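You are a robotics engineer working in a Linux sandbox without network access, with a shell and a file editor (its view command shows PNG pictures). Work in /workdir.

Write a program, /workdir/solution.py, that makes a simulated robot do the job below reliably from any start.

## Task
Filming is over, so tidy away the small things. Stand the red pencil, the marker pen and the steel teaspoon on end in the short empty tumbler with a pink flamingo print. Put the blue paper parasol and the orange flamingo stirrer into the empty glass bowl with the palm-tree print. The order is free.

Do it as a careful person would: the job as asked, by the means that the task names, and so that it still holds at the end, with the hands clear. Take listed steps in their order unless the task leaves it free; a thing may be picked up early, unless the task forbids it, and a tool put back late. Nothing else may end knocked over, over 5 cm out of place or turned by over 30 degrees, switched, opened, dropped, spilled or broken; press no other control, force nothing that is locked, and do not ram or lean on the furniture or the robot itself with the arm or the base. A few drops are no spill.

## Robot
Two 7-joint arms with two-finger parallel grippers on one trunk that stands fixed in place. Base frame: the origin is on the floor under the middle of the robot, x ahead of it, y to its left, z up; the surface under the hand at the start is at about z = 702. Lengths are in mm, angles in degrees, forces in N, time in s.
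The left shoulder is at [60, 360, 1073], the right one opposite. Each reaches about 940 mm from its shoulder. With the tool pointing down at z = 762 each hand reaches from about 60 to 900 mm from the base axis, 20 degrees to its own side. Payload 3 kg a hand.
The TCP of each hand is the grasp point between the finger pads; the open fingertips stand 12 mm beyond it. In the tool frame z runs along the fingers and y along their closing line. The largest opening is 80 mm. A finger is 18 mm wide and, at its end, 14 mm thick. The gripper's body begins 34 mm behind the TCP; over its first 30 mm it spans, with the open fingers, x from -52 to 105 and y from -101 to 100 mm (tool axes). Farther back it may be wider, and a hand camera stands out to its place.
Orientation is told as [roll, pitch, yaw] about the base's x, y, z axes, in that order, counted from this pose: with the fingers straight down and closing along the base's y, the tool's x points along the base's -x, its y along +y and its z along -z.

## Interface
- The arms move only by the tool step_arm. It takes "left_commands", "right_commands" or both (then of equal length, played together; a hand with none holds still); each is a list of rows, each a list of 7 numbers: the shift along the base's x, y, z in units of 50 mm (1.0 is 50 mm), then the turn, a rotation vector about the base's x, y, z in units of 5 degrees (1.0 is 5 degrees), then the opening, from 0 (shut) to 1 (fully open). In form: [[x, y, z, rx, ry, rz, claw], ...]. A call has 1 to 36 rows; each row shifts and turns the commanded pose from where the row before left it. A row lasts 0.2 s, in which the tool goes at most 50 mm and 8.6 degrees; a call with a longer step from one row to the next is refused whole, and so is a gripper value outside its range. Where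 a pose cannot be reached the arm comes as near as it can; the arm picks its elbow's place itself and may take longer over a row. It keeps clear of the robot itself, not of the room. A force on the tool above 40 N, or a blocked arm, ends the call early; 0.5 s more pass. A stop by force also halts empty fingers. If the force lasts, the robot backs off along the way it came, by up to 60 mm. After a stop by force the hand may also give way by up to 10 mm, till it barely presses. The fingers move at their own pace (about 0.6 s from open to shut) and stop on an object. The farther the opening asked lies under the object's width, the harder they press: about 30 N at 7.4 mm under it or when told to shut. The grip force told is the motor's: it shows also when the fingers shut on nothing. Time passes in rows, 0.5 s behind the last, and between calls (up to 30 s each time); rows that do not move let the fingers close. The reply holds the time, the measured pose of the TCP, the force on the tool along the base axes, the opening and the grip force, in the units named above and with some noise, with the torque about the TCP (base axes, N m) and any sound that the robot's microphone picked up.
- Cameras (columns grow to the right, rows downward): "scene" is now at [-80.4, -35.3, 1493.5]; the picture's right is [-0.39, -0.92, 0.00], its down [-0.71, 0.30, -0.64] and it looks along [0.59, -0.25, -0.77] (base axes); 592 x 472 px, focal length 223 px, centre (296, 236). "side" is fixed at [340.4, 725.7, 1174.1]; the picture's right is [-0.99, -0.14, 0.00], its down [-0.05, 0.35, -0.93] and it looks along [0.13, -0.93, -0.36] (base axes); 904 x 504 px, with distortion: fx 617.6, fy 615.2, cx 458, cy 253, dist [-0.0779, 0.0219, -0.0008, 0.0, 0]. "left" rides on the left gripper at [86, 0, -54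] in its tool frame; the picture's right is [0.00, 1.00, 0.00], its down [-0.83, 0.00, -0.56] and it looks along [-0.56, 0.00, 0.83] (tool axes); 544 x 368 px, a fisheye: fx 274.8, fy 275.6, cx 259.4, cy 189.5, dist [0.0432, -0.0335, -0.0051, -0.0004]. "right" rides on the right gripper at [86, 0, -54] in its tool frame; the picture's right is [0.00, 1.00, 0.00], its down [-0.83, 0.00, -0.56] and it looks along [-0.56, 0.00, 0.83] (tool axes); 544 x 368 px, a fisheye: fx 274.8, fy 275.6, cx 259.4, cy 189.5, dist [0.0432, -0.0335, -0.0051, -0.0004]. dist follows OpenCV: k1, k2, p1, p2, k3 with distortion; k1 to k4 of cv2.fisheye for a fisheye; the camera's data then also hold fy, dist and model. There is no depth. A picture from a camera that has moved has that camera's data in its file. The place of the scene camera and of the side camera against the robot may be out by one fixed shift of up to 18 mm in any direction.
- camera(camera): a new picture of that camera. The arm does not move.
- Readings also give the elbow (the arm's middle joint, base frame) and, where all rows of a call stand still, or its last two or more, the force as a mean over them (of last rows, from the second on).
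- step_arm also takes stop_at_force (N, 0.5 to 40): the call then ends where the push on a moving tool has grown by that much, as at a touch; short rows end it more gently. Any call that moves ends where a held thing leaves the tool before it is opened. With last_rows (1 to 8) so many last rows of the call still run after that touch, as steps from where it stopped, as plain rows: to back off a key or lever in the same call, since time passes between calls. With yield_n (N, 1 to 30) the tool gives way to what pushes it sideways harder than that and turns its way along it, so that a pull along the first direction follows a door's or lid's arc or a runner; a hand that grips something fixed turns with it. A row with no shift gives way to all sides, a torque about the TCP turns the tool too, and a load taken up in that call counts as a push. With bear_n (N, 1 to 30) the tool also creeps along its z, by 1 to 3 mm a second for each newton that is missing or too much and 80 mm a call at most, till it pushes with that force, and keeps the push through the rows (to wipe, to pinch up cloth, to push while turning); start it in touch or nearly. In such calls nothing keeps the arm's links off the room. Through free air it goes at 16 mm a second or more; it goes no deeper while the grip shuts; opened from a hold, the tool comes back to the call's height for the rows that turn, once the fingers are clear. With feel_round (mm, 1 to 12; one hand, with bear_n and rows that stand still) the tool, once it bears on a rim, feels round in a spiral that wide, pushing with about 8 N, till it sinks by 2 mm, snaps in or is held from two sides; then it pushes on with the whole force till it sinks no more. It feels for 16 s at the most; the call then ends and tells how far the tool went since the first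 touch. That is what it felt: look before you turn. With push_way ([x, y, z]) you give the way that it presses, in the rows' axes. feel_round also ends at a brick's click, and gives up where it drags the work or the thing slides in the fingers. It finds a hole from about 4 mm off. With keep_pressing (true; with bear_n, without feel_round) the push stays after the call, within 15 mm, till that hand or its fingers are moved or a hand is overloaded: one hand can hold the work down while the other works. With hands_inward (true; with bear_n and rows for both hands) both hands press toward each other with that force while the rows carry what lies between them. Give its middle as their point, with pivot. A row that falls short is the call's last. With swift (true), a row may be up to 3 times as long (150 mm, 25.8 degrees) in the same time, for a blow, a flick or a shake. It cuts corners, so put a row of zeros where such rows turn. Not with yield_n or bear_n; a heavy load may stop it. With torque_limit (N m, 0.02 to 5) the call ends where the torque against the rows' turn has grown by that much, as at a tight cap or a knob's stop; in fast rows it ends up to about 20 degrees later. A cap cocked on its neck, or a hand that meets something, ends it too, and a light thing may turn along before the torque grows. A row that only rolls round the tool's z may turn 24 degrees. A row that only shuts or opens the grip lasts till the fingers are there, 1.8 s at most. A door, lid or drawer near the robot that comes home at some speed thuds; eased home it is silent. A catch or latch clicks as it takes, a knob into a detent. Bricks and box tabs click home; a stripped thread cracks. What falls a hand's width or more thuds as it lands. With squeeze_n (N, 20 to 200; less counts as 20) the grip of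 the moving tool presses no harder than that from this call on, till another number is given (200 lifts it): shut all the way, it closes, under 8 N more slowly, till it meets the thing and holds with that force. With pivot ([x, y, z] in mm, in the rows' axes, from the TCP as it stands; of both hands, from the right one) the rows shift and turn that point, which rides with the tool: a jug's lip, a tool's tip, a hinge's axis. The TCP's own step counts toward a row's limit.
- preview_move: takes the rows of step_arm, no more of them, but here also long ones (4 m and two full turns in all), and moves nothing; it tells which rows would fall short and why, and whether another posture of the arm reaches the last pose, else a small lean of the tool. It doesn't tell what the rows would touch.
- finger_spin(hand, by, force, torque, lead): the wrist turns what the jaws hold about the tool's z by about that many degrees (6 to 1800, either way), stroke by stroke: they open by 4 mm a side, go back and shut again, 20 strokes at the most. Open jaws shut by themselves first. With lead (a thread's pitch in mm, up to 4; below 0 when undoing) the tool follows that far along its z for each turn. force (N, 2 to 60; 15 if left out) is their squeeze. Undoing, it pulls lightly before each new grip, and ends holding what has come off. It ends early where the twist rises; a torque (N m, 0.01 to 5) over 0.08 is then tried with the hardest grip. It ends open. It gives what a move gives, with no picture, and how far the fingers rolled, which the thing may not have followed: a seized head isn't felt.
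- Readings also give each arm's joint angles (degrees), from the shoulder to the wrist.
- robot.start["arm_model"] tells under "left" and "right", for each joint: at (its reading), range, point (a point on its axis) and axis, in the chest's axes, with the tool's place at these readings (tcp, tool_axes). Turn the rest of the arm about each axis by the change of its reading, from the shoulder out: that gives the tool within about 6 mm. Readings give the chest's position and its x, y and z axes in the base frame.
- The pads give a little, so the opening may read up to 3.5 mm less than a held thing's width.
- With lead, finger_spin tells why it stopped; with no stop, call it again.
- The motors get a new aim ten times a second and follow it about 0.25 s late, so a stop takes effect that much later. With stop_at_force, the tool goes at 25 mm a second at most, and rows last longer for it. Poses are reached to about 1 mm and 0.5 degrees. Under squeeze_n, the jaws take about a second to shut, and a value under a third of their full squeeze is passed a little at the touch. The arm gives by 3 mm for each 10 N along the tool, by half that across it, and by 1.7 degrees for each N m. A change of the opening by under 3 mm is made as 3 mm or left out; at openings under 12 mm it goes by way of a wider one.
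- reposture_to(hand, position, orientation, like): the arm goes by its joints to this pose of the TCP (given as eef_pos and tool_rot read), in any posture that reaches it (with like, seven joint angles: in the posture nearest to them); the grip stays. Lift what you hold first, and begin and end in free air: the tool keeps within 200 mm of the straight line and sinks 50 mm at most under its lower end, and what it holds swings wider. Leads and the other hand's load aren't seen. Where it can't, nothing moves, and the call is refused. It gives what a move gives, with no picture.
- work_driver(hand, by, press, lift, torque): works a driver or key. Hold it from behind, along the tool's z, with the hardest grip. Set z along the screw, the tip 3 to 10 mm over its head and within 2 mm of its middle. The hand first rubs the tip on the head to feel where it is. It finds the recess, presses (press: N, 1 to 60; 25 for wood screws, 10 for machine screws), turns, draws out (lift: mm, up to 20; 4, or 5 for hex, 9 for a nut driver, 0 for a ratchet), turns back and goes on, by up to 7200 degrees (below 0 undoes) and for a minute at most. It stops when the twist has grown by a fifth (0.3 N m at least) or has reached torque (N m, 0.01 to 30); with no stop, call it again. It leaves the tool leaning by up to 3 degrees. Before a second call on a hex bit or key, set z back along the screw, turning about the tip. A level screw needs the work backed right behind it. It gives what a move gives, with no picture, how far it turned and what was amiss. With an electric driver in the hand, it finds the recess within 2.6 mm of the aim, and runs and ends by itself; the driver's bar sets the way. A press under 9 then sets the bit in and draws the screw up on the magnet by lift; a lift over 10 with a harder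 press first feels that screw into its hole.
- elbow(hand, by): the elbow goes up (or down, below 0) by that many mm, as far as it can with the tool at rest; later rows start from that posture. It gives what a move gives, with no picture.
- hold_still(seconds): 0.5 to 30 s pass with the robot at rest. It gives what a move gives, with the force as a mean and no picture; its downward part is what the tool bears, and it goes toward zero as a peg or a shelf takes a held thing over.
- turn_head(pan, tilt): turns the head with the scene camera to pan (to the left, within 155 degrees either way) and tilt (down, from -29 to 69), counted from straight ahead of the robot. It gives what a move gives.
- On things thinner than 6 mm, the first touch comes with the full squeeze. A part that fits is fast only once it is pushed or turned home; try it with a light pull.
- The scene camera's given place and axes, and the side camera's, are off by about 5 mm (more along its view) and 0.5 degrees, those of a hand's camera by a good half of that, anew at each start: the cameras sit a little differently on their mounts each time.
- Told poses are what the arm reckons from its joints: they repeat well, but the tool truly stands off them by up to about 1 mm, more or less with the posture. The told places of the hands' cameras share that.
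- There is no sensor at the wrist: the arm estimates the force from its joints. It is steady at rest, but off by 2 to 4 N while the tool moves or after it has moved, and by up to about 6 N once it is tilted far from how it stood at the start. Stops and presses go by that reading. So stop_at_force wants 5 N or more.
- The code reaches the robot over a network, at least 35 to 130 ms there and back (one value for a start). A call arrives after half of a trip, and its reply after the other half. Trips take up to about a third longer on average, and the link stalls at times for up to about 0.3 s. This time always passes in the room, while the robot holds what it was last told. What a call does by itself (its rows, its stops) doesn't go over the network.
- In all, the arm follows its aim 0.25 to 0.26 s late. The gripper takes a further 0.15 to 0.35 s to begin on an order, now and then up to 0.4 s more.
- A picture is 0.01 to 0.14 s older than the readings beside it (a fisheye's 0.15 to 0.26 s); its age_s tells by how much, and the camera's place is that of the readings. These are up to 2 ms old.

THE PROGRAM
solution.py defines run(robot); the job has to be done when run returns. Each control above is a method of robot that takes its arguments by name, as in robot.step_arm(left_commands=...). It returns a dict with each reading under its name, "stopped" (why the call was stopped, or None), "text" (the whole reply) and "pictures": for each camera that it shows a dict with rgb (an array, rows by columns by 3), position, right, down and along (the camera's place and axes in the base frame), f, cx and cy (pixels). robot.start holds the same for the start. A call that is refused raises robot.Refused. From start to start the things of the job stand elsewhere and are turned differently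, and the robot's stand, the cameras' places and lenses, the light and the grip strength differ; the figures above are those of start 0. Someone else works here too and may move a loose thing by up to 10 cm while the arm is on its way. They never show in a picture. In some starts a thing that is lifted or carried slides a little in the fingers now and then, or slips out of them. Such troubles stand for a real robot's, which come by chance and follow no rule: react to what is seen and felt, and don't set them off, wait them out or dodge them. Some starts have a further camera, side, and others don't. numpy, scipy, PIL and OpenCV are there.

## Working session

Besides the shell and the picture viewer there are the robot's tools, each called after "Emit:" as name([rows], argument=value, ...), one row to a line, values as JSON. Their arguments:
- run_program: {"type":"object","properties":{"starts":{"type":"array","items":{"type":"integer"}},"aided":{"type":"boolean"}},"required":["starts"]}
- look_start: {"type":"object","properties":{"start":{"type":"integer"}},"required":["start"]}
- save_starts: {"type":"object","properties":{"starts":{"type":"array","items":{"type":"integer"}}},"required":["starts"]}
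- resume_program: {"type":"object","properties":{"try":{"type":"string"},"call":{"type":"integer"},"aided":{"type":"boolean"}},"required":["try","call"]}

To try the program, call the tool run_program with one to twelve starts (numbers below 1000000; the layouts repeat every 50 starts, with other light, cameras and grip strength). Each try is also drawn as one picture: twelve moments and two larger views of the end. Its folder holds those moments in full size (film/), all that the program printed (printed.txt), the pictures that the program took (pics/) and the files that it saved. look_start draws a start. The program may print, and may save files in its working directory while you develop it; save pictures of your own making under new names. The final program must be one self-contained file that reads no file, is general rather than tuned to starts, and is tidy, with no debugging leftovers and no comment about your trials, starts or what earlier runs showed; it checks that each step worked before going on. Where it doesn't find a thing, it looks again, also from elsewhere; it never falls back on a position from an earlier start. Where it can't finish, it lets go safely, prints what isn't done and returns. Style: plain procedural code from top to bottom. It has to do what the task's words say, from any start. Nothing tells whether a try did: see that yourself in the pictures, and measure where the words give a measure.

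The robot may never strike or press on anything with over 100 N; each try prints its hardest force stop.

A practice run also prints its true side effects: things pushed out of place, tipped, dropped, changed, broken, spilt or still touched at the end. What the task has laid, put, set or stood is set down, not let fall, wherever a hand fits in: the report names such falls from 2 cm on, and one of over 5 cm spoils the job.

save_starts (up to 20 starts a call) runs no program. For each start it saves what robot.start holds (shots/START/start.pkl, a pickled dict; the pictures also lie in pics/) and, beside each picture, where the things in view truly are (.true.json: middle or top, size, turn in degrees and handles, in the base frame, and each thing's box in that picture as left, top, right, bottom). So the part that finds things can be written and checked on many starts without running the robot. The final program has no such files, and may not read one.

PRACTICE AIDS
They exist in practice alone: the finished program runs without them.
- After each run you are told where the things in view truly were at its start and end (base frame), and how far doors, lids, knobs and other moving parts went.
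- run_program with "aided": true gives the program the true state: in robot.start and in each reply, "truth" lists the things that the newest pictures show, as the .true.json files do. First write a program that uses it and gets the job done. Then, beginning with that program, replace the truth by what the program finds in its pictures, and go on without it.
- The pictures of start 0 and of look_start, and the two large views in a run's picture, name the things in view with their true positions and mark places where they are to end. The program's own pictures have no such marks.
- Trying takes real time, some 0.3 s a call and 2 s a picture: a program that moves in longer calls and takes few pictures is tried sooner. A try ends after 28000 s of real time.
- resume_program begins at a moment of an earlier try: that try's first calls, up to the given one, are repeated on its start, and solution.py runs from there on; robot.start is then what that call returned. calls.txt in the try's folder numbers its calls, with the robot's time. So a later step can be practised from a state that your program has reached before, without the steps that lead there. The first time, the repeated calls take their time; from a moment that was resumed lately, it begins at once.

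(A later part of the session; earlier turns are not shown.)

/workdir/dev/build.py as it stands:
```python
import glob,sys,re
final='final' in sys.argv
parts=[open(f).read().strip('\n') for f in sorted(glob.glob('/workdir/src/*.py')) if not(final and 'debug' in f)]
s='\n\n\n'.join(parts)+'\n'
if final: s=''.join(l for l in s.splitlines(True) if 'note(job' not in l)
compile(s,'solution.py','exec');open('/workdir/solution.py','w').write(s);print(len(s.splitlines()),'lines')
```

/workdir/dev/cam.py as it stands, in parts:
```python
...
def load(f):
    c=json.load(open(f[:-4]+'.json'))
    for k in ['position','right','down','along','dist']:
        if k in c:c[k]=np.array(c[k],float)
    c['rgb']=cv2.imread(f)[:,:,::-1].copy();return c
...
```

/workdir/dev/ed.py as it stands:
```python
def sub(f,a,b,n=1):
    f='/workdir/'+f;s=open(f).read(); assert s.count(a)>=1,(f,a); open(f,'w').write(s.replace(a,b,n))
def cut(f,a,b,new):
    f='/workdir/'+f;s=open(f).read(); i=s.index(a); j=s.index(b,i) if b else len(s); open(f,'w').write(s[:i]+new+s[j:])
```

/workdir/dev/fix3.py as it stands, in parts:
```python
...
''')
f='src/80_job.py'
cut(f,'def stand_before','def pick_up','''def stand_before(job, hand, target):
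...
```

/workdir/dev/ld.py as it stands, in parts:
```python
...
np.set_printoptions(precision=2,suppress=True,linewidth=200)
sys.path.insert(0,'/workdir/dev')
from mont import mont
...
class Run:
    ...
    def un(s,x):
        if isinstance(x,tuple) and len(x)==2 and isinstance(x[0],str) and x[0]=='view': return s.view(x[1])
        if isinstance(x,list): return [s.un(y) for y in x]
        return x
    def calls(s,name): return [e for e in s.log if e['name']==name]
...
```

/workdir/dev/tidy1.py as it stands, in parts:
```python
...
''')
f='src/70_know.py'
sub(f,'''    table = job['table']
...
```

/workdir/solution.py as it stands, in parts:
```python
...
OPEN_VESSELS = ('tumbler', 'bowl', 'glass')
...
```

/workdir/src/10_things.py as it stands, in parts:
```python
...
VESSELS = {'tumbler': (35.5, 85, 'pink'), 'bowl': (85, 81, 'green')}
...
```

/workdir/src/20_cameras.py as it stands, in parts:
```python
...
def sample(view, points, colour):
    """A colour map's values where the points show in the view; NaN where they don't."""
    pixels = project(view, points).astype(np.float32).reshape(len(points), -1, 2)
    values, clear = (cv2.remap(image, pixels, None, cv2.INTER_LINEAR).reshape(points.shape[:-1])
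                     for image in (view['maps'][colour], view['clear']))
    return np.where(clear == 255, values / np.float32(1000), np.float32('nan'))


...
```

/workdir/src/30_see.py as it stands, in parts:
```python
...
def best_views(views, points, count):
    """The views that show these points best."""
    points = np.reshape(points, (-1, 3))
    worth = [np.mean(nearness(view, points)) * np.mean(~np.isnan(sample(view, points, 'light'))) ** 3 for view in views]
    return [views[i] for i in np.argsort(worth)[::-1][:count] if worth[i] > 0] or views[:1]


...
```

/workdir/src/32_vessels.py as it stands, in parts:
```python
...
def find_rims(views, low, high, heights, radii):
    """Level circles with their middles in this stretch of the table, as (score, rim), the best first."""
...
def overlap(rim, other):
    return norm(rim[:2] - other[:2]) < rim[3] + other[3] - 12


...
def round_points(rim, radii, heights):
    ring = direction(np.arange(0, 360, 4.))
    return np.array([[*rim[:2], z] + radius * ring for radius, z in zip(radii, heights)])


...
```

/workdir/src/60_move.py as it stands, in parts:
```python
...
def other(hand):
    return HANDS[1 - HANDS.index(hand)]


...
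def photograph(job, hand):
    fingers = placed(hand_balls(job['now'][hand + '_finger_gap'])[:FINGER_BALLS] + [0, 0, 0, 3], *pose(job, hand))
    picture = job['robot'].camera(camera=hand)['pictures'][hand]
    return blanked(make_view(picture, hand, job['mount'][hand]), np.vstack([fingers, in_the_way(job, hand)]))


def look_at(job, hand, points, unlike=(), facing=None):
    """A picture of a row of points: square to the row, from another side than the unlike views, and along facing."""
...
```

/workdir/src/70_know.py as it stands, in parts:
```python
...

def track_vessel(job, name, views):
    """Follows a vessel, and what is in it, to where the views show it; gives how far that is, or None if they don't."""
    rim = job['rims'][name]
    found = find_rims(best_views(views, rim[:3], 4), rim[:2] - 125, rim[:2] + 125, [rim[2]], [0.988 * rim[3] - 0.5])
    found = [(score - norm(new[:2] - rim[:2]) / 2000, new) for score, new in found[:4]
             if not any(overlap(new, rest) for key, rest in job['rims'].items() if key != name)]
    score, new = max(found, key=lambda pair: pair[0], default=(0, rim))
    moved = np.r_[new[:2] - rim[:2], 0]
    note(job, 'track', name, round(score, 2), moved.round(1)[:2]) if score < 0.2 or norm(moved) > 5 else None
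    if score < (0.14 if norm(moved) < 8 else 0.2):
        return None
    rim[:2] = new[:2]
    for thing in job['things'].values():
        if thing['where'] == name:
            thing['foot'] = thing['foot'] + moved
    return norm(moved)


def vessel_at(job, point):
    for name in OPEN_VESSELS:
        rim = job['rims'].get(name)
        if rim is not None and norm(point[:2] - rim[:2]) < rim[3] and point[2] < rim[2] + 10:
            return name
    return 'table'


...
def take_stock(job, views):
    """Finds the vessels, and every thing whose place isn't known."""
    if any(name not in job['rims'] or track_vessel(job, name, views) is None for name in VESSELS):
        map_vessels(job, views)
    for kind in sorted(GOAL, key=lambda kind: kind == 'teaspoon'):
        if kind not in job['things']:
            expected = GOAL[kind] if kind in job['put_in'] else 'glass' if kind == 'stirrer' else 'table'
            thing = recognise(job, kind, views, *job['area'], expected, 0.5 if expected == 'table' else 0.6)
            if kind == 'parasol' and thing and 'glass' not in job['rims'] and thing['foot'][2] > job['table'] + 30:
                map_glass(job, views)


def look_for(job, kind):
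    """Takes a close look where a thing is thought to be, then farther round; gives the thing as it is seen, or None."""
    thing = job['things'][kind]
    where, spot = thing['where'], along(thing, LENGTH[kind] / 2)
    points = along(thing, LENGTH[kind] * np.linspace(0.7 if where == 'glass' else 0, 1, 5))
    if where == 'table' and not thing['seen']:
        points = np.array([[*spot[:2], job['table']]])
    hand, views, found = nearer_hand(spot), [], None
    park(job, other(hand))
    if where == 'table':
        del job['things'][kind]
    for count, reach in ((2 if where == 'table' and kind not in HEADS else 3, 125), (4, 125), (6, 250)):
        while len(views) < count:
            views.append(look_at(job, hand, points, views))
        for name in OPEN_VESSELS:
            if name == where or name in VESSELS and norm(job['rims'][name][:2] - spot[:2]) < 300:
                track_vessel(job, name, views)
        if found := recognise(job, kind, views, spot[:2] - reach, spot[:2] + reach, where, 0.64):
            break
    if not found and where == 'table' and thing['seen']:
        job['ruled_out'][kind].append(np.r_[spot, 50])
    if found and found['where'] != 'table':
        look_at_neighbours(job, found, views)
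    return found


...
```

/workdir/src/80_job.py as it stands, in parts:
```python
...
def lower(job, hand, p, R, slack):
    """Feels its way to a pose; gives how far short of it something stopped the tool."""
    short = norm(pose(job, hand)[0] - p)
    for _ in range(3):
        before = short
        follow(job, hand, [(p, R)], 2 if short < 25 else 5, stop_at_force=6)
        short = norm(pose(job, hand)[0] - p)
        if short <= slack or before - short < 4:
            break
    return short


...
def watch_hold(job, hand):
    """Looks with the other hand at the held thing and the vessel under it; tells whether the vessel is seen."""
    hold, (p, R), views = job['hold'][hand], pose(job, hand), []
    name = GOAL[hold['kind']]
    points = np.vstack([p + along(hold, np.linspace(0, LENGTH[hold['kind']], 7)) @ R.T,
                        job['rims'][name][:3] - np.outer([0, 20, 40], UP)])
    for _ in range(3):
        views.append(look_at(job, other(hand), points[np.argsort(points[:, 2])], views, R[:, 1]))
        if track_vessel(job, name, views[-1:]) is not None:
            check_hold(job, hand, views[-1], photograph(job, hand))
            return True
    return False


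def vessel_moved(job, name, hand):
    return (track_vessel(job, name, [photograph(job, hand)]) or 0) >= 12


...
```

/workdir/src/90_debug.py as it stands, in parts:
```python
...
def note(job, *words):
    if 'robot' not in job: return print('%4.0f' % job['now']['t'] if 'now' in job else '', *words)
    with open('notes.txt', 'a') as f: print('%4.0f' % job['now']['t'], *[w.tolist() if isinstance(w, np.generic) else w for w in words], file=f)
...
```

```bash
cd /workdir && cat > dev/t_track2.py <<'EOF'
import pickle,numpy as np
np.set_printoptions(precision=2,suppress=True,linewidth=200)
norm=lambda v:np.linalg.norm(v,axis=-1)
rows=pickle.load(open('/tmp/t1.pkl','rb'))+pickle.load(open('/tmp/t2.pkl','rb'))
for name in('tumbler','bowl'):
  for single in(True,False):
    R=[r for r in rows if r['name']==name and (r['n']==1)==single]
    true=[];false=[]
    for r in R:
        ts=[(s,c,seen) for s,c,seen,ov in r['found'] if norm(c[:2]-r['true'])<8]
        vis=max(a for a,_ in r['seen']); 
        true.append((ts[0][0] if ts else 0,norm(ts[0][1][:2]-r['true']) if ts else np.nan,sum(a for a,_ in r['seen']),min(b for _,b in r['seen'])))
        for s,c,seen,ov in r['found']:
            if norm(c[:2]-r['true'])>=8 and not ov and s>0.13: false.append((s,r['run'],r['t'],r['n'],round(ts[0][0],2) if ts else 0,[round(a,1) for a,_ in seen],[round(a,1) for a,_ in r['seen']],c[:2].round()))
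    T=np.array(true); print(name,'single' if single else 'multi',len(R),'true score pct',np.percentile(T[:,0],[0,5,10,25,50,75]))
    for lo,hi in((.1,.14),(.14,.2),(.2,.3),(.3,.4),(.4,1)):
        m=(T[:,0]>=lo)&(T[:,0]<hi)
        if m.any(): print('   score',lo,hi,m.sum(),'err mean %.1f max %.1f'%(T[m,1].mean(),T[m,1].max()),'dist',T[m,3].mean().round())
    for f in sorted(false,key=lambda f:-f[0])[:7]: print('   FALSE %.2f'%f[0],str(f[1:]).replace('np.float64',''))
EOF
python3 dev/t_track2.py
```

```text
tumbler single 140 true score pct [0.   0.16 0.23 0.31 0.38 0.43]
   score 0.1 0.14 1 err mean 1.1 max 1.1 dist 346.0
   score 0.14 0.2 5 err mean 2.6 max 5.7 dist 357.0
   score 0.2 0.3 21 err mean 2.3 max 5.7 dist 361.0
   score 0.3 0.4 53 err mean 1.3 max 3.1 dist 339.0
   score 0.4 1 56 err mean 1.6 max 4.6 dist 322.0
   FALSE 0.29 ('019_start25', 496.9, 1, 0.39, [(1.0)], [(1.0)], array([877., 202.]))
   FALSE 0.26 ('021_start715', 475.9, 1, 0.43, [(1.0)], [(1.0)], array([866., 154.]))
   FALSE 0.23 ('021_start209', 459.4, 1, 0.42, [(1.0)], [(1.0)], array([870., 275.]))
   FALSE 0.23 ('021_start209', 389.0, 1, 0.18, [(1.0)], [(0.4)], array([867., 245.]))
   FALSE 0.22 ('019_start25', 343.5, 1, 0.36, [(1.0)], [(0.7)], array([910.,  91.]))
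   FALSE 0.22 ('021_start614', 512.2, 1, 0.33, [(1.0)], [(0.8)], array([564., 232.]))
   FALSE 0.22 ('021_start311', 439.0, 1, 0.49, [(1.0)], [(1.0)], array([858., 189.]))
tumbler multi 195 true score pct [0.   0.   0.   0.17 0.36 0.44]
   score 0.1 0.14 8 err mean 3.0 max 5.3 dist 325.0
   score 0.14 0.2 10 err mean 2.2 max 4.1 dist 265.0
   score 0.2 0.3 20 err mean 1.5 max 5.7 dist 269.0
   score 0.3 0.4 47 err mean 1.4 max 4.3 dist 254.0
   score 0.4 1 74 err mean 1.3 max 3.8 dist 248.0
   FALSE 0.31 ('021_start150', 201.1, 3, 0.11, [(1.0), (1.0), (0.6)], [(1.0), (1.0), (0.6)], array([ 654., -164.]))
   FALSE 0.30 ('019_start25', 210.5, 3, 0.55, [(1.0)], [(1.0)], array([906.,  84.]))
   FALSE 0.25 ('021_start826', 315.0, 2, 0.36, [(0.9)], [(0.6)], array([723., 357.]))
   FALSE 0.25 ('021_start209', 313.8, 2, 0.18, [(1.0)], [(0.3)], array([812., 278.]))
   FALSE 0.22 ('021_start311', 482.1, 2, 0, [(1.0)], [(0.3)], array([667., 285.]))
   FALSE 0.22 ('020_start857', 567.4, 2, 0.29, [(1.0)], [(0.5)], array([625., -67.]))
   FALSE 0.21 ('021_start614', 294.9, 3, 0.28, [(1.0)], [(0.6)], array([583., 101.]))
bowl single 92 true score pct [0.   0.06 0.21 0.25 0.31 0.37]
   score 0.1 0.14 2 err mean 3.5 max 5.4 dist 410.0
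   score 0.14 0.2 2 err mean 1.7 max 1.9 dist 378.0
   score 0.2 0.3 33 err mean 2.5 max 5.1 dist 371.0
   score 0.3 0.4 36 err mean 2.3 max 5.8 dist 359.0
   score 0.4 1 14 err mean 1.9 max 4.4 dist 344.0
   FALSE 0.19 ('021_start826', 154.3, 1, 0.23, [(1.0)], [(0.7)], array([ 726., -346.]))
   FALSE 0.19 ('021_start826', 146.0, 1, 0.31, [(1.0)], [(1.0)], array([ 725., -349.]))
   FALSE 0.16 ('021_start554', 153.9, 1, 0.23, [(1.0)], [(0.7)], array([ 740., -396.]))
   FALSE 0.15 ('020_start857', 209.8, 1, 0.22, [(1.0)], [(0.7)], array([ 738., -296.]))
   FALSE 0.15 ('021_start209', 152.6, 1, 0.22, [(1.0)], [(0.7)], array([ 741., -344.]))
   FALSE 0.15 ('019_start22', 148.6, 1, 0.34, [(1.0)], [(1.0)], array([ 739., -393.]))
   FALSE 0.15 ('021_start209', 144.1, 1, 0.37, [(1.0)], [(1.0)], array([ 737., -339.]))
bowl multi 110 true score pct [0.   0.   0.   0.16 0.24 0.33]
   score 0.1 0.14 7 err mean 3.4 max 4.4 dist 343.0
   score 0.14 0.2 22 err mean 3.1 max 7.3 dist 318.0
   score 0.2 0.3 25 err mean 2.4 max 6.0 dist 266.0
   score 0.3 0.4 42 err mean 1.8 max 3.1 dist 211.0
   score 0.4 1 1 err mean 2.8 max 2.8 dist 205.0
   FALSE 0.18 ('021_start209', 611.2, 2, 0, [(0.8), (0.8)], [(0.8), (0.8)], array([ 625., -233.]))
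```

```bash
cd /workdir && cat > dev/fix4.py <<'EOF'
import sys; sys.path.insert(0,'/workdir/dev')
from ed import sub,cut
f='src/70_know.py'
cut(f,'def track_vessel','def vessel_at','''def sight_vessel(job, name, views):
    """The best rim near a vessel's known place: its score, the way to it, and how many views show both places."""
    rim = job['rims'][name]
    views = best_views(views, rim[:3], 4)
    found = find_rims(views, rim[:2] - 125, rim[:2] + 125, [rim[2]], [0.988 * rim[3] - 0.5])
    found = [(score - norm(new[:2] - rim[:2]) / 2000, new) for score, new in found[:4]
             if not any(overlap(new, rest) for key, rest in job['rims'].items() if key != name)]
    score, new = max(found, key=lambda pair: pair[0], default=(0, rim))
    rings = np.vstack([round_points(circle, [rim[3]], [rim[2]]) for circle in (rim, new)])
    witnesses = sum(np.isnan(sample(view, rings, 'light')).mean(1).max() < 0.4 for view in views)
    return score, np.r_[new[:2] - rim[:2], 0], witnesses


def track_vessel(job, name, views):
    """Follows a vessel, and what is in it, to where the views show it; tells whether they leave no doubt."""
    score, moved, witnesses = sight_vessel(job, name, views)
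    note(job, 'track', name, round(score, 2), moved.round(1)[:2], witnesses) if 0 < score < 0.2 or norm(moved) > 5 else None
    if score < 0.14 or norm(moved) > 8 and (score < 0.18 or witnesses < 2):
        return False
    job['rims'][name][:3] += moved
    for thing in job['things'].values():
        if thing['where'] == name:
            thing['foot'] = thing['foot'] + moved
    return True


''')
sub(f,"    if any(name not in job['rims'] or track_vessel(job, name, views) is None for name in VESSELS):","    if not all(name in job['rims'] and track_vessel(job, name, views) for name in VESSELS):")
f='src/80_job.py'
sub(f,'''    return (track_vessel(job, name, [photograph(job, hand)]) or 0) >= 12
''','''    score, moved, witnesses = sight_vessel(job, name, [photograph(job, hand)])
    note(job, 'VESSEL MOVED', round(score, 2), moved.round(), witnesses) if score > 0.18 and norm(moved) > 12 else None
    return score > 0.18 and norm(moved) > 12 and witnesses > 0
''')
sub(f,'''    for _ in range(3):
        views.append(look_at(job, other(hand), points''','''    for _ in range(4):
        views.append(look_at(job, other(hand), points''')
sub(f,"        if track_vessel(job, name, views[-1:]) is not None:","        if track_vessel(job, name, views[-1:]) or track_vessel(job, name, views):")
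EOF
python3 dev/fix4.py; cat > dev/t_track3.py <<'EOF'
import sys; sys.path.insert(0,'/workdir/dev')
import ld; from ld import *
ld.note=lambda *a:None
n=0
for d in sorted(sum([glob.glob('runs/%s*'%a) for a in sys.argv[1:]],[])):
    if not os.path.exists(d+'/log.pkl'): continue
    r=Run(d)
    for e in r.calls('track_vessel'):
        name=e['args'][0]
        if name=='glass': continue
        job=e['job']; t=np.array(r.true(name,e['pic'])['centre'][:2]); before=norm(job['rims'][name][:2]-t)
        views=r.un(e['args'][1]); s=sight_vessel(job,name,views); ok=track_vessel(job,name,views); after=norm(job['rims'][name][:2]-t); n+=1
        if max(before,after)>8: print(d[5:],round(job['now']['t']),name,len(views),'views; error %.0f -> %.0f'%(before,after),ok,'score %.2f'%s[0],s[1].round(),s[2])
        for i in list(r.cache):
            if i<e['pic']-12: del r.cache[i]
print(n)
EOF
(python3 dev/t_track3.py 021_ > /tmp/a.txt & python3 dev/t_track3.py 019_ 020_ 012_ > /tmp/b.txt; wait); cat /tmp/a.txt /tmp/b.txt; sed -n '/^ 1[5-9]/,/^ 3[5-9]/p' runs/021_start150/notes.txt | cut -c1-120 | head -30
```

```text
021_start150 201 tumbler 3 views; error 81 -> 81 True score 0.31 [-1. -1.  0.] 3
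021_start150 222 tumbler 3 views; error 81 -> 81 False score 0.11 [ 13. -40.   0.] 1
021_start150 294 tumbler 3 views; error 81 -> 1 True score 0.35 [-61.  55.   0.] 2
021_start209 380 tumbler 1 views; error 67 -> 67 False score 0.22 [-56. -27.   0.] 0
021_start614 377 bowl 2 views; error 21 -> 21 False score 0.08 [71. 15.  0.] 1
021_start614 443 bowl 3 views; error 21 -> 21 False score 0.13 [ -9. -23.   0.] 2
251
012_start3 413 tumbler 1 views; error 9 -> 2 True score 0.55 [-1.  7.  0.] 1
382
 150 grip parasol 2.8 for 2.5 [-0.2  0.5 -0. ]
 153 place parasol cost 2.3 tilt 36 az -74 change 99
 159 look left cost 14.2
 166 track bowl 0.23 [5.2 3.2]
 166 hold parasol 0.63 0.67 by 19.0 gap 2.8
 174 lowered, short 1.0
 174 track bowl 0.1 [-0.8  1. ]
 201 track bowl 0.33 [-4.8 -3.1]
 201 rec parasol bow 0.58 [ 624. -323.  726.] [-0.3   0.89  0.35]
 222 track tumbler 0.11 [ 13.1 -39.7]
 222 rec stirrer gla 0.77 tab 0.08 [889. -22. 810.] [-0.03  0.27  0.96]
 222 rec straw gla 0.85 [890. -36. 828.] [0.29 0.04 0.96]
 222 PLAN stirrer left bowl cost 3.44 total 4.57 z 177 tilt 45 flip 1 gap 40
 231 pregrip 0.7 [ 2.  -2.7  0. ]
 237 grip stirrer 3.6 for 20.0 [-0.   0.7  0.1]
 241 place stirrer cost 1.2 tilt 9 az -15 change 99
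 255 hold stirrer 0.68 0.68 by 4.0 gap 3.6
 262 lowered, short 0.9
 294 track tumbler 0.35 [-61.   54.9]
 294 rec stirrer bow 0.74 tab 0.13 [ 590. -313.  760.] [-0.84  0.24  0.49]
 294 rec parasol bow 0.46 [ 624. -324.  728.] [-0.3   0.89  0.35]
 321 track tumbler 0.11 [0.8 0.8]
 321 rec teaspoon tab 0.89 [780.  -7. 709.] [-0.23 -0.97  0.  ]
 321 PLAN teaspoon right tumbler cost 2.25 total 5.14 z 90 tilt 12 flip -1 gap 35
 347 grip teaspoon 1.6 for 7.0 [-0.3 -0.1 -0.7]
 350 place teaspoon cost 2.7 tilt 56 az -90 change 99
```

```bash
cd /workdir && cat > dev/fix5.py <<'EOF'
import sys; sys.path.insert(0,'/workdir/dev')
from ed import sub,cut
f='src/70_know.py'
sub(f,'''def vessel_at(job, point):''','''def check_vessel(job, hand, name, views):
    """Tracks a vessel, with pictures of its own if the given views don't show it."""
    more = []
    while not track_vessel(job, name, more or views) and len(more) < 3:
        more.append(look_at(job, hand, job['rims'][name][None, :3], more))
    note(job, 'checked', name, len(more)) if len(more) > 1 else None


def vessel_at(job, point):''')
cut(f,'''        for name in OPEN_VESSELS:
            if name == where or''','''        if found :=''','''        if where == 'glass':
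            track_vessel(job, where, views)
        for name in VESSELS:
            if norm(job['rims'][name][:2] - spot[:2]) < 300:
                check_vessel(job, hand, name, views)
''')
EOF
python3 dev/fix5.py; python3 dev/build.py final; python3 dev/lint.py; awk 'length>120{print FNR": "$0}' solution.py; python3 dev/build.py; (python3 dev/t_p.py 0 1 2 3 4 5 6 7 8 9 10 11 12 13 14 > /tmp/a.txt & python3 dev/t_p.py 15 16 17 18 19 20 21 22 23 24 25 26 27 28 29 > /tmp/b.txt; wait) ; cat /tmp/a.txt /tmp/b.txt | awk '/NONE/||/ tabl /{print; next} {split($5,a,"/"); if(a[2]>7) print}' | cut -c1-90; cat /tmp/a.txt /tmp/b.txt | wc -l
```

```text
1492 lines
undefined set()
1558 lines
3 teaspoon NONE
9 teas l tabl 2.8/9.8 z60 t-25 f1 sk0 ro-0.00 1s
14 teas l tabl 1.3/8.3 z22 t-12 f-1 sk0 ro-0.00 1s
15 teas l tumb 4.9/7.4 z90 t25 f1 sk40 ro-0.13 | hang 11 tilt 49 az -89 lean 15 laz -90 12
21 mark r tumb 2.7/7.9 z20 t0 f1 sk0 ro-0.17 | hang 0 tilt 75 az -84 lean 164 laz 75 9s
29 teas l tabl 2.2/9.2 z60 t-12 f1 sk0 ro0.17 2s
150
```

```bash
cd /workdir && python3 dev/build.py && python3 dev/lint.py; wc -l solution.py; ls runs | tail -20; free -m
```

```text
1558 lines
undefined {'_Robot'}
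1558 solution.py
020_start453
020_start554
020_start655
020_start756
020_start857
020_start958
021_start150
021_start209
021_start311
021_start412
021_start453
021_start513
021_start554
021_start614
021_start715
021_start826
021_start928
021_start958
022_start614
023_start614
               total        used        free      shared  buff/cache   available
Mem:            3984         353        3660          13         188        3630
Swap:              0           0           0
```

```bash
cd /workdir && cat src/00_head* src/10_things* src/80_job*
```

```text
"""Stands the pencil, the marker and the teaspoon in the flamingo tumbler; puts parasol and stirrer in the palm bowl.

The hands' cameras survey the table, which also calibrates them. Then, for each thing in turn: look closely, plan a
grip together with a way into the vessel, pick it up, check it with the other hand's camera, set it down, look again.
Lengths are in mm and angles in degrees. The dict `job` holds all that is known; p and R are a tool's place and axes.
"""
import itertools
import warnings

import cv2
import numpy as np
from scipy import fft, ndimage
from scipy.optimize import least_squares
from scipy.spatial import cKDTree
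from scipy.spatial.transform import Rotation

HANDS = ('left', 'right')
NOMINAL_TABLE = 702.
TABLE_SEARCH = np.array([[200., -520.], [1000., 420.]])  # the corners of the stretch that is searched
FLOOR = 8.  # a vessel's floor over the table
PLATFORM = 180., 745.  # the robot's own stand: up to this x, and this high
UNSURVEYED = -620., 330.  # to the right of this y, the arms stay this far over the table
FINGER_BALLS = 14  # so many of the hand's balls are its fingers
KNOB_GAP = 16  # the opening with which the knob on top of the parasol is approached
CAMERA = np.array([86., 0., -54.])  # in the tool's axes
UP = np.array([0., 0., 1.])
TOOL_DOWN = np.diag([-1., 1., -1.])


# ---------------------------------------------------------------- geometry

def dot(a, b):
    return np.sum(a * b, -1)


def norm(v):
    return np.linalg.norm(v, axis=-1)


def unit(v):
    v = np.asarray(v, float)
    return v / np.maximum(norm(v), 1e-9)[..., None]


def ramp(value, zero, one):
    return np.clip((value - zero) / (one - zero), 0, 1)


def rotation(vector):
    return Rotation.from_rotvec(vector, degrees=True).as_matrix()


def rotation_vector(matrix):
    return Rotation.from_matrix(matrix).as_rotvec(degrees=True)


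def direction(azimuth, lean=90.):
    """The unit vector that leans from straight up toward the azimuth."""
    azimuth, lean = np.broadcast_arrays(np.radians(azimuth), np.radians(lean))
    return np.stack([np.cos(azimuth) * np.sin(lean), np.sin(azimuth) * np.sin(lean), np.cos(lean)], -1)


def azimuth_of(v):
    return np.degrees(np.arctan2(v[..., 1], v[..., 0]))


def lean_of(v):
    return np.degrees(np.arccos(np.clip(unit(v)[..., 2], -1, 1)))


def frame(z, x):
    """Axes with this z, and with x as near to the given one as it can be."""
    z = unit(z)
    x, z = np.broadcast_arrays(unit(x - z * dot(x, z)[..., None]), z)
    return np.stack([x, np.cross(z, x), z], -1)


def tool_pose(azimuth, tilt, spin=0.):
    """Fingers tilted from straight down toward the azimuth; at spin 180 the camera is on that side."""
    azimuth, tilt, spin = np.broadcast_arrays(*[np.asarray(a, float) for a in (azimuth, tilt, spin)])
    return Rotation.from_euler('ZYZ', np.stack([azimuth, 180 - tilt, spin], -1), degrees=True).as_matrix()


def combinations(*choices):
    return np.array(list(itertools.product(*choices)), float).T
# ---------------------------------------------------------------- what the things look like
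# A thing's own z runs from its foot to its head. A probe is a spot on or beside the thing:
# x, y, z in its own axes, an offset across it as a camera sees it, a weight and a colour map.

def band(start, end, colour, radius, radius_at_end=None):
    """Probes for a stretch of one colour: it counts on the stretch, and against it to either side."""
    count = max(1, round((end - start) / 6))
    probes = []
    for share in (np.arange(count) + 0.5) / count:
        z, r = start + share * (end - start), radius + share * ((radius_at_end or radius) - radius)
        probes += [(0, 0, z, side * across, weight, colour)
                   for side in (-1, 1) for across, weight in ((max(0.5 * r, r - 4), 1), (r + 3, -0.7))]
    return probes


def border(z, colour, inward):
    """Probes for the place where a colour ends."""
    return [(0, 0, z + inward * 2.5, 0, 1.5, colour), (0, 0, z - inward * 2.5, 0, -1.5, colour)]


def canopy_probes():
    rings = (20, 0.5), (27, 1), (29.5, 1), (31.5, -1), (34, -1)
    return [(r * np.cos(a), r * np.sin(a), 93.5 - r * 11 / 30.5, 0, weight, 'blue')
            for a in np.radians(np.arange(0, 360, 12)) for r, weight in rings]


def flamingo_probes():
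    outline = [(-8.5, 166), (-8.5, 172), (-2, 174), (4, 172), (8, 166), (9, 159), (5, 155), (-2, 155), (-7, 160),
               (0, 164), (-7.5, 178), (-5, 184), (-5.5, 189), (-2, 194), (3, 192), (4.5, 188)]
    return [(x, 0, z, 0, 2, 'orange') for x, z in outline] + border(196, 'orange', -1)


def spoon_probes():
    bowl = band(3, 18, 'steel', 8, 14) + band(18, 42, 'steel', 14, 8)
    beyond = [(0, 0, z, 0, -2.5, 'steel') for z in (-18, -12, -7, 147, 152, 158)]
    probes = 2 * bowl + band(48, 138, 'steel', 2.5, 5) + border(0, 'steel', 1) + border(140, 'steel', -1) + beyond
    return [(x, np.interp(z, [0, 45, 55, 80, 120, 140], [1, 2, 5, 2, -5, -4]), z, *rest) for x, _, z, *rest in probes]


# Each thing: its probes, and its shape as balls (z, radius) with straight runs between them.
THINGS = {
    'parasol': {'probes': canopy_probes() + band(0, 60, 'steel', 1), 'shape': [(1, 1), (99, 1.5)]},
    'stirrer': {'probes': band(4, 152, 'red', 2.2) + flamingo_probes(),
                'shape': [(3, 3), (150, 2.5), (164, 11), (188, 8)]},
    'teaspoon': {'probes': spoon_probes(), 'shape': [(7, 7), (21, 14), (48, 5), (135, 5)]},
    'marker': {'probes': band(0, 47, 'black', 9) + band(49, 126, 'white', 9) + border(0, 'grey', 1)
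               + border(48, 'white', 1) + border(127, 'white', -1) + border(135, 'grey', -1),
               'shape': [(9, 9), (126, 9)]},
    'pencil': {'probes': band(12, 148, 'red', 3.7) + band(150, 162, 'grey', 3.7)
               + border(12, 'red', 1) + border(148, 'red', -1),
               'shape': [(3, 3), (168, 4)]},
    'straw': {'probes': band(150, 228, 'white', 3) + border(230, 'white', -1), 'shape': [(3, 3), (227, 3)]},
}
LENGTH = {kind: sum(thing['shape'][-1]) for kind, thing in THINGS.items()}
EITHER_END = ('marker', 'pencil')
# The things with a showy head: its colour, its width and its z.
HEADS = {'parasol': ('blue', 42, 86), 'stirrer': ('orange', 18, 165)}
LYING_HEIGHT = {'parasol': 18, 'stirrer': 3, 'teaspoon': 7, 'marker': 9, 'pencil': 3.5}

# Where each thing may be gripped: z, the width there, the height over its axis as it lies,
# and the costs of that grip while the thing lies and while it stands.
GRIPS = {
    'parasol': [(106.5, 2.5, 0, 0, 0), (45, 2, 0, 2, 2), (22, 2, 0, 2, 1.5)],
    'stirrer': [(177, 20, 0, np.inf, 0), (164.5, 20, 0, np.inf, 1.5),
                (136, 4.5, 0, 0.5, 1), (110, 4.5, 0, 0.8, 1.5), (80, 4.5, 0, 0.5, 1)],
    'teaspoon': [(114, 8.5, -4, 3, 0), (100, 7.5, -1.5, 1, 0), (90, 7, 0, 0, 0), (75, 6, 2.5, 0.3, 0),
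                 (60, 5, 4.5, 0.5, 0), (22, 29, 0, 1, 1)],
    'marker': [(118, 18, 0, 0, 0), (105, 18, 0, 0.3, 0), (70, 18, 0, 0.5, 0), (20, 18, 0, 0.3, 0)],
    'pencil': [(138, 7.4, 0, 0, 0), (122, 7.4, 0, 0.2, 0), (86, 7.4, 0, 0.5, 0), (45, 7.4, 0, 0.2, 0),
               (28, 7.4, 0, 0.2, 0)],
}
GOAL = {'parasol': 'bowl', 'stirrer': 'bowl', 'teaspoon': 'tumbler', 'marker': 'tumbler', 'pencil': 'tumbler'}

# How a thing may be put into the bowl: its leans, and how far its foot is behind and beside the middle.
STANCES = {'parasol': ((25, 35, 45, 55, 105, 120, 135, 150), (30, 55), (0,)), 'stirrer': ((55,), (40,), (0, -18, 18))}

# The task's vessels: rim radius, height and the colour of the print.
VESSELS = {'tumbler': (35.5, 85, 'pink'), 'bowl': (85, 81, 'green')}
OPEN_VESSELS = ('tumbler', 'bowl', 'glass')

# Poses from which the hands see the whole table: x, y, height over it, azimuth, tilt, spin.
SURVEY = {'left': [(340, 150, 310, 0, -25, 0), (520, 90, 310, 0, -20, 0), (600, 140, 320, 0, 0, 90),
                   (740, 220, 310, 0, 30, 180), (760, 70, 310, -15, 35, 180)],
          'right': [(340, -230, 310, 0, -25, 0), (520, -170, 310, 0, -20, 0), (600, -140, 320, 0, 0, 90),
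                    (740, -300, 310, 0, 30, 180), (760, -150, 310, 15, 35, 180)]}
# ---------------------------------------------------------------- picking up and putting down

def lower(job, hand, p, R, slack):
    """Feels its way to a pose; gives how far short of it something stopped the tool."""
    short = norm(pose(job, hand)[0] - p)
    for _ in range(3):
        before = short
        follow(job, hand, [(p, R)], 2 if short < 25 else 5, stop_at_force=6)
        short = norm(pose(job, hand)[0] - p)
        if short <= slack or before - short < 4:
            break
    return short


def stand_before(job, hand, target):
    """Goes to the pose from which a grip or a place is approached; tells whether the forearm has room to go on."""
    arm, p, R = job['arms'][hand], target['p'][None], target['R'][None]
    q = inverse(arm, p + target['before'], R, target['q'])[0][0]
    if not travel(job, hand, p[0] + target['before'], R[0], q):
        return False
    note(job, 'FOREARM', joints(job, hand)) if room(job, link_balls(arm, inverse(arm, p, R, joints(job, hand))[0]))[0] < 10 else None
    return room(job, link_balls(arm, inverse(arm, p, R, joints(job, hand))[0]))[0] > 0


def pick_up(job, thing, plan):
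    """Grips a thing and lifts it; tells whether it is in the hand."""
    hand, kind, p, R = plan['hand'], thing['kind'], plan['p'], plan['R']
    job['gap'][hand] = plan['gap']
    if not stand_before(job, hand, plan):
        job['misses'][kind].append(plan)
        return False
    if not still_there(job, hand, thing):
        return False
    follow(job, hand, [(p + 0.3 * plan['before'], R)], 14)
    slack = 3 + 4 * plan['touch']
    if lower(job, hand, p - UP * plan['touch'], R, slack) <= slack:
        width = set_gap(job, hand, 0)
        note(job, 'grip', kind, width, 'for', plan['width'], (pose(job, hand)[0] - p).round(1))
        if 0.6 < width < plan['width'] + 5:
            job['hold'][hand] = {**plan['hold'], 'gap': width + 14}
            del job['things'][kind]
            for share, pace in ((0.15, 6), (0.85, 16)):
                if holding(job, hand):
                    shift(job, hand, share * plan['after'], pace)
            return holding(job, hand)
        set_gap(job, hand, plan['gap'])
    job['misses'][kind].append(plan)
    note(job, 'NO GRIP', (pose(job, hand)[0] - p).round(1))
    follow(job, hand, [(p + plan['before'], R)], 14)
    return False


def let_go(job, hand, place, where):
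    """Opens the fingers a little, draws them back and lifts the hand away."""
    if holding(job, hand):
        release(job, hand, where)
    set_gap(job, hand, max(14, job['now'][hand + '_finger_gap'] + 12))
    p, R = pose(job, hand)
    follow(job, hand, [(p + place['after'], R), (p + place['after'] + 60 * UP, R)], 14)


def watch_hold(job, hand):
    """Looks with the other hand at the held thing and the vessel under it; tells whether the vessel is seen."""
    hold, (p, R), views = job['hold'][hand], pose(job, hand), []
    name = GOAL[hold['kind']]
    points = np.vstack([p + along(hold, np.linspace(0, LENGTH[hold['kind']], 7)) @ R.T,
                        job['rims'][name][:3] - np.outer([0, 20, 40], UP)])
    for _ in range(4):
        views.append(look_at(job, other(hand), points[np.argsort(points[:, 2])], views, R[:, 1]))
        if track_vessel(job, name, views[-1:]) or track_vessel(job, name, views):
            check_hold(job, hand, views[-1], photograph(job, hand))
            return True
    return False


def vessel_moved(job, name, hand):
    score, moved, witnesses = sight_vessel(job, name, [photograph(job, hand)])
    note(job, 'VESSEL MOVED', round(score, 2), moved.round(), witnesses) if score > 0.18 and norm(moved) > 12 else None
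    return score > 0.18 and norm(moved) > 12 and witnesses > 0


def set_down_inside(job, hand, place):
    """Lowers the held thing into its vessel and lets go; lifts it again if it is blocked or the vessel has gone."""
    kind = job['hold'][hand]['kind']
    shift(job, hand, -22 * UP, 12)
    short = lower(job, hand, place['p'], place['R'], 15)
    note(job, 'lowered, short', round(short, 1))
    if not holding(job, hand) or short < 18 and not vessel_moved(job, GOAL[kind], other(hand)):
        let_go(job, hand, place, GOAL[kind])
        job['put_in'].add(kind)
    else:
        follow(job, hand, [(place['p'] + place['before'], place['R'])], 10)


def put_in_vessel(job, hand):
    """Holds the thing over its vessel till a look shows that nothing has changed much, then sets it down inside."""
    hold, checked, blocked, unreached = job['hold'][hand], None, [], []
    for _ in range(8):
        ends, ways, cost = stances(job, hold['kind'])
        for end in blocked:
            cost = cost + 3 * ramp(norm(ends - end), 20, 8)
        places = places_in_vessel(job, hand, hold, (ends, ways, cost))
        if not len(places['cost']):
            return
        for q in unreached:
            places['cost'] += 5 * (np.abs(places['q'] - q).max(1) < 35)
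        change = np.abs(places['q'] - checked['q']).max(1) if checked else np.full(len(places['cost']), 99)
        best = np.argmin(places['cost'] + (change / 8).clip(0, 3))
        place = pick_rows(places, best)
        note(job, 'place', hold['kind'], 'cost %.1f tilt %d az %d change %d' % (place['cost'], lean_of(-place['R'][:, 2]), azimuth_of(place['R'][:, 2]), change[best])) if change[best] > 8 else None
        if change[best] < 12 and follow(job, hand, [(place['p'] + place['before'], place['R'])], 14):
            set_down_inside(job, hand, place)
            blocked.append(place['end'])
        elif not (park(job, other(hand)) and stand_before(job, hand, place)) and holding(job, hand):
            checked = None
            unreached.append(place['q'])
            continue
        if not holding(job, hand) or len(blocked) == 3 or not watch_hold(job, hand):
            return
        checked = place


def put_on_table(job, hand):
    """Lays the held thing on a free spot of the table."""
    park(job, other(hand))
    job['shifts'][job['hold'][hand]['kind']] += 1
    places = places_on_table(job, hand, job['hold'][hand])
    for row in range(0, min(len(places['cost']), 40), 10):
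        place = pick_rows(places, row)
        if holding(job, hand) and stand_before(job, hand, place):
            shift(job, hand, -50 * UP, 16)
            lower(job, hand, place['p'], place['R'], 5)
            let_go(job, hand, place, 'table')


def rake(job, thing, plan):
    """Sweeps a thing nearer with shut fingers."""
    hand = plan['hand']
    job['gap'][hand] = 0
    if stand_before(job, hand, plan) and still_there(job, hand, thing) and shift(job, hand, -40 * UP, 14):
        if lower(job, hand, plan['p'], plan['R'], 5) < 10:
            follow(job, hand, [rake_poses(job, plan, share) for share in np.linspace(0.1, 1, 10)], 5)
            thing.update(foot=thing['foot'] + 40 * plan['way'], seen=False)
        shift(job, hand, 90 * UP)


def move_once(job, thing):
    """One attempt to bring a thing to its vessel, or nearer to it; tells whether there was a way to try."""
    plan = plan_move(job, thing) or thing['where'] == 'table' and plan_rake(job, thing)
    note(job, 'PLAN', thing['kind'], *([plan['hand'], plan['goal']] + ['%s %.3g' % (k, plan[k]) for k in ('cost', 'total', 'z', 'tilt', 'flip', 'gap') if k in plan] if plan else ['NONE']))
    if not plan:
        return False
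    hand = plan['hand']
    park(job, other(hand))
    if plan['goal'] == 'nearer':
        rake(job, thing, plan)
    elif pick_up(job, thing, plan):
        if plan['goal'] != 'table':
            put_in_vessel(job, hand)
        if holding(job, hand):
            put_on_table(job, hand)
    return True


# ---------------------------------------------------------------- the job

def is_done(job, kind):
    thing = job['things'].get(kind)
    return bool(thing) and thing['seen'] and thing['where'] == GOAL[kind]


def put_away(job, kind):
    """Looks and moves in turn, till a look shows the thing in its vessel or doesn't show it at all."""
    for moves_left in range(7, -1, -1):
        if kind not in job['things'] or not look_for(job, kind) or is_done(job, kind) or not moves_left:
            return
        if not move_once(job, job['things'][kind]):
            return


def tidy(job):
    views = [photograph(job, hand) for hand in HANDS] + survey(job)
    job['mount'], job['table'], job['corners'] = calibrate(views)
    del views[:len(HANDS)]
    job['area'] = np.clip(job['corners'] + [[-120, -120], [120, 60]], *TABLE_SEARCH)
    for rounds_left in range(3, -1, -1):
        take_stock(job, views)
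        views.clear()
        for kind in GOAL if all(name in job['rims'] for name in VESSELS) else ():
            if not any(job['hold'].values()) and not is_done(job, kind):
                put_away(job, kind)
        if all(is_done(job, kind) for kind in GOAL) or any(job['hold'].values()) or not rounds_left:
            return
        views = survey(job)


def clear_hands(job):
    """Sets down whatever is still held, and takes both hands out of the way."""
    for hand in HANDS:
        if holding(job, hand):
            put_on_table(job, hand)
    for hand in HANDS:
        park(job, hand)


def run(robot):
    warnings.simplefilter('ignore')
    job = {'robot': robot, 'now': robot.start, 'arms': {hand: arm_model(robot.start, hand) for hand in HANDS},
           'gap': dict.fromkeys(HANDS, 80), 'hold': dict.fromkeys(HANDS), 'mount': dict.fromkeys(HANDS, np.zeros(6)),
           'table': NOMINAL_TABLE, 'rims': {}, 'things': {}, 'leaves': [], 'put_in': set(),
           'shifts': dict.fromkeys(GOAL, 0), 'doubted': [], 'ruled_out': {kind: [] for kind in GOAL},
           'misses': {kind: [] for kind in GOAL}}
    try:
        tidy(job)
    except robot.Refused as refusal:
        print('The robot refused a call:', refusal)
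    clear_hands(job)
    left = [f'the {kind} is not seen in the {GOAL[kind]}' for kind in GOAL if not is_done(job, kind)]
    print('Not done: ' + ', '.join(left) if left else 'All put away.')
```

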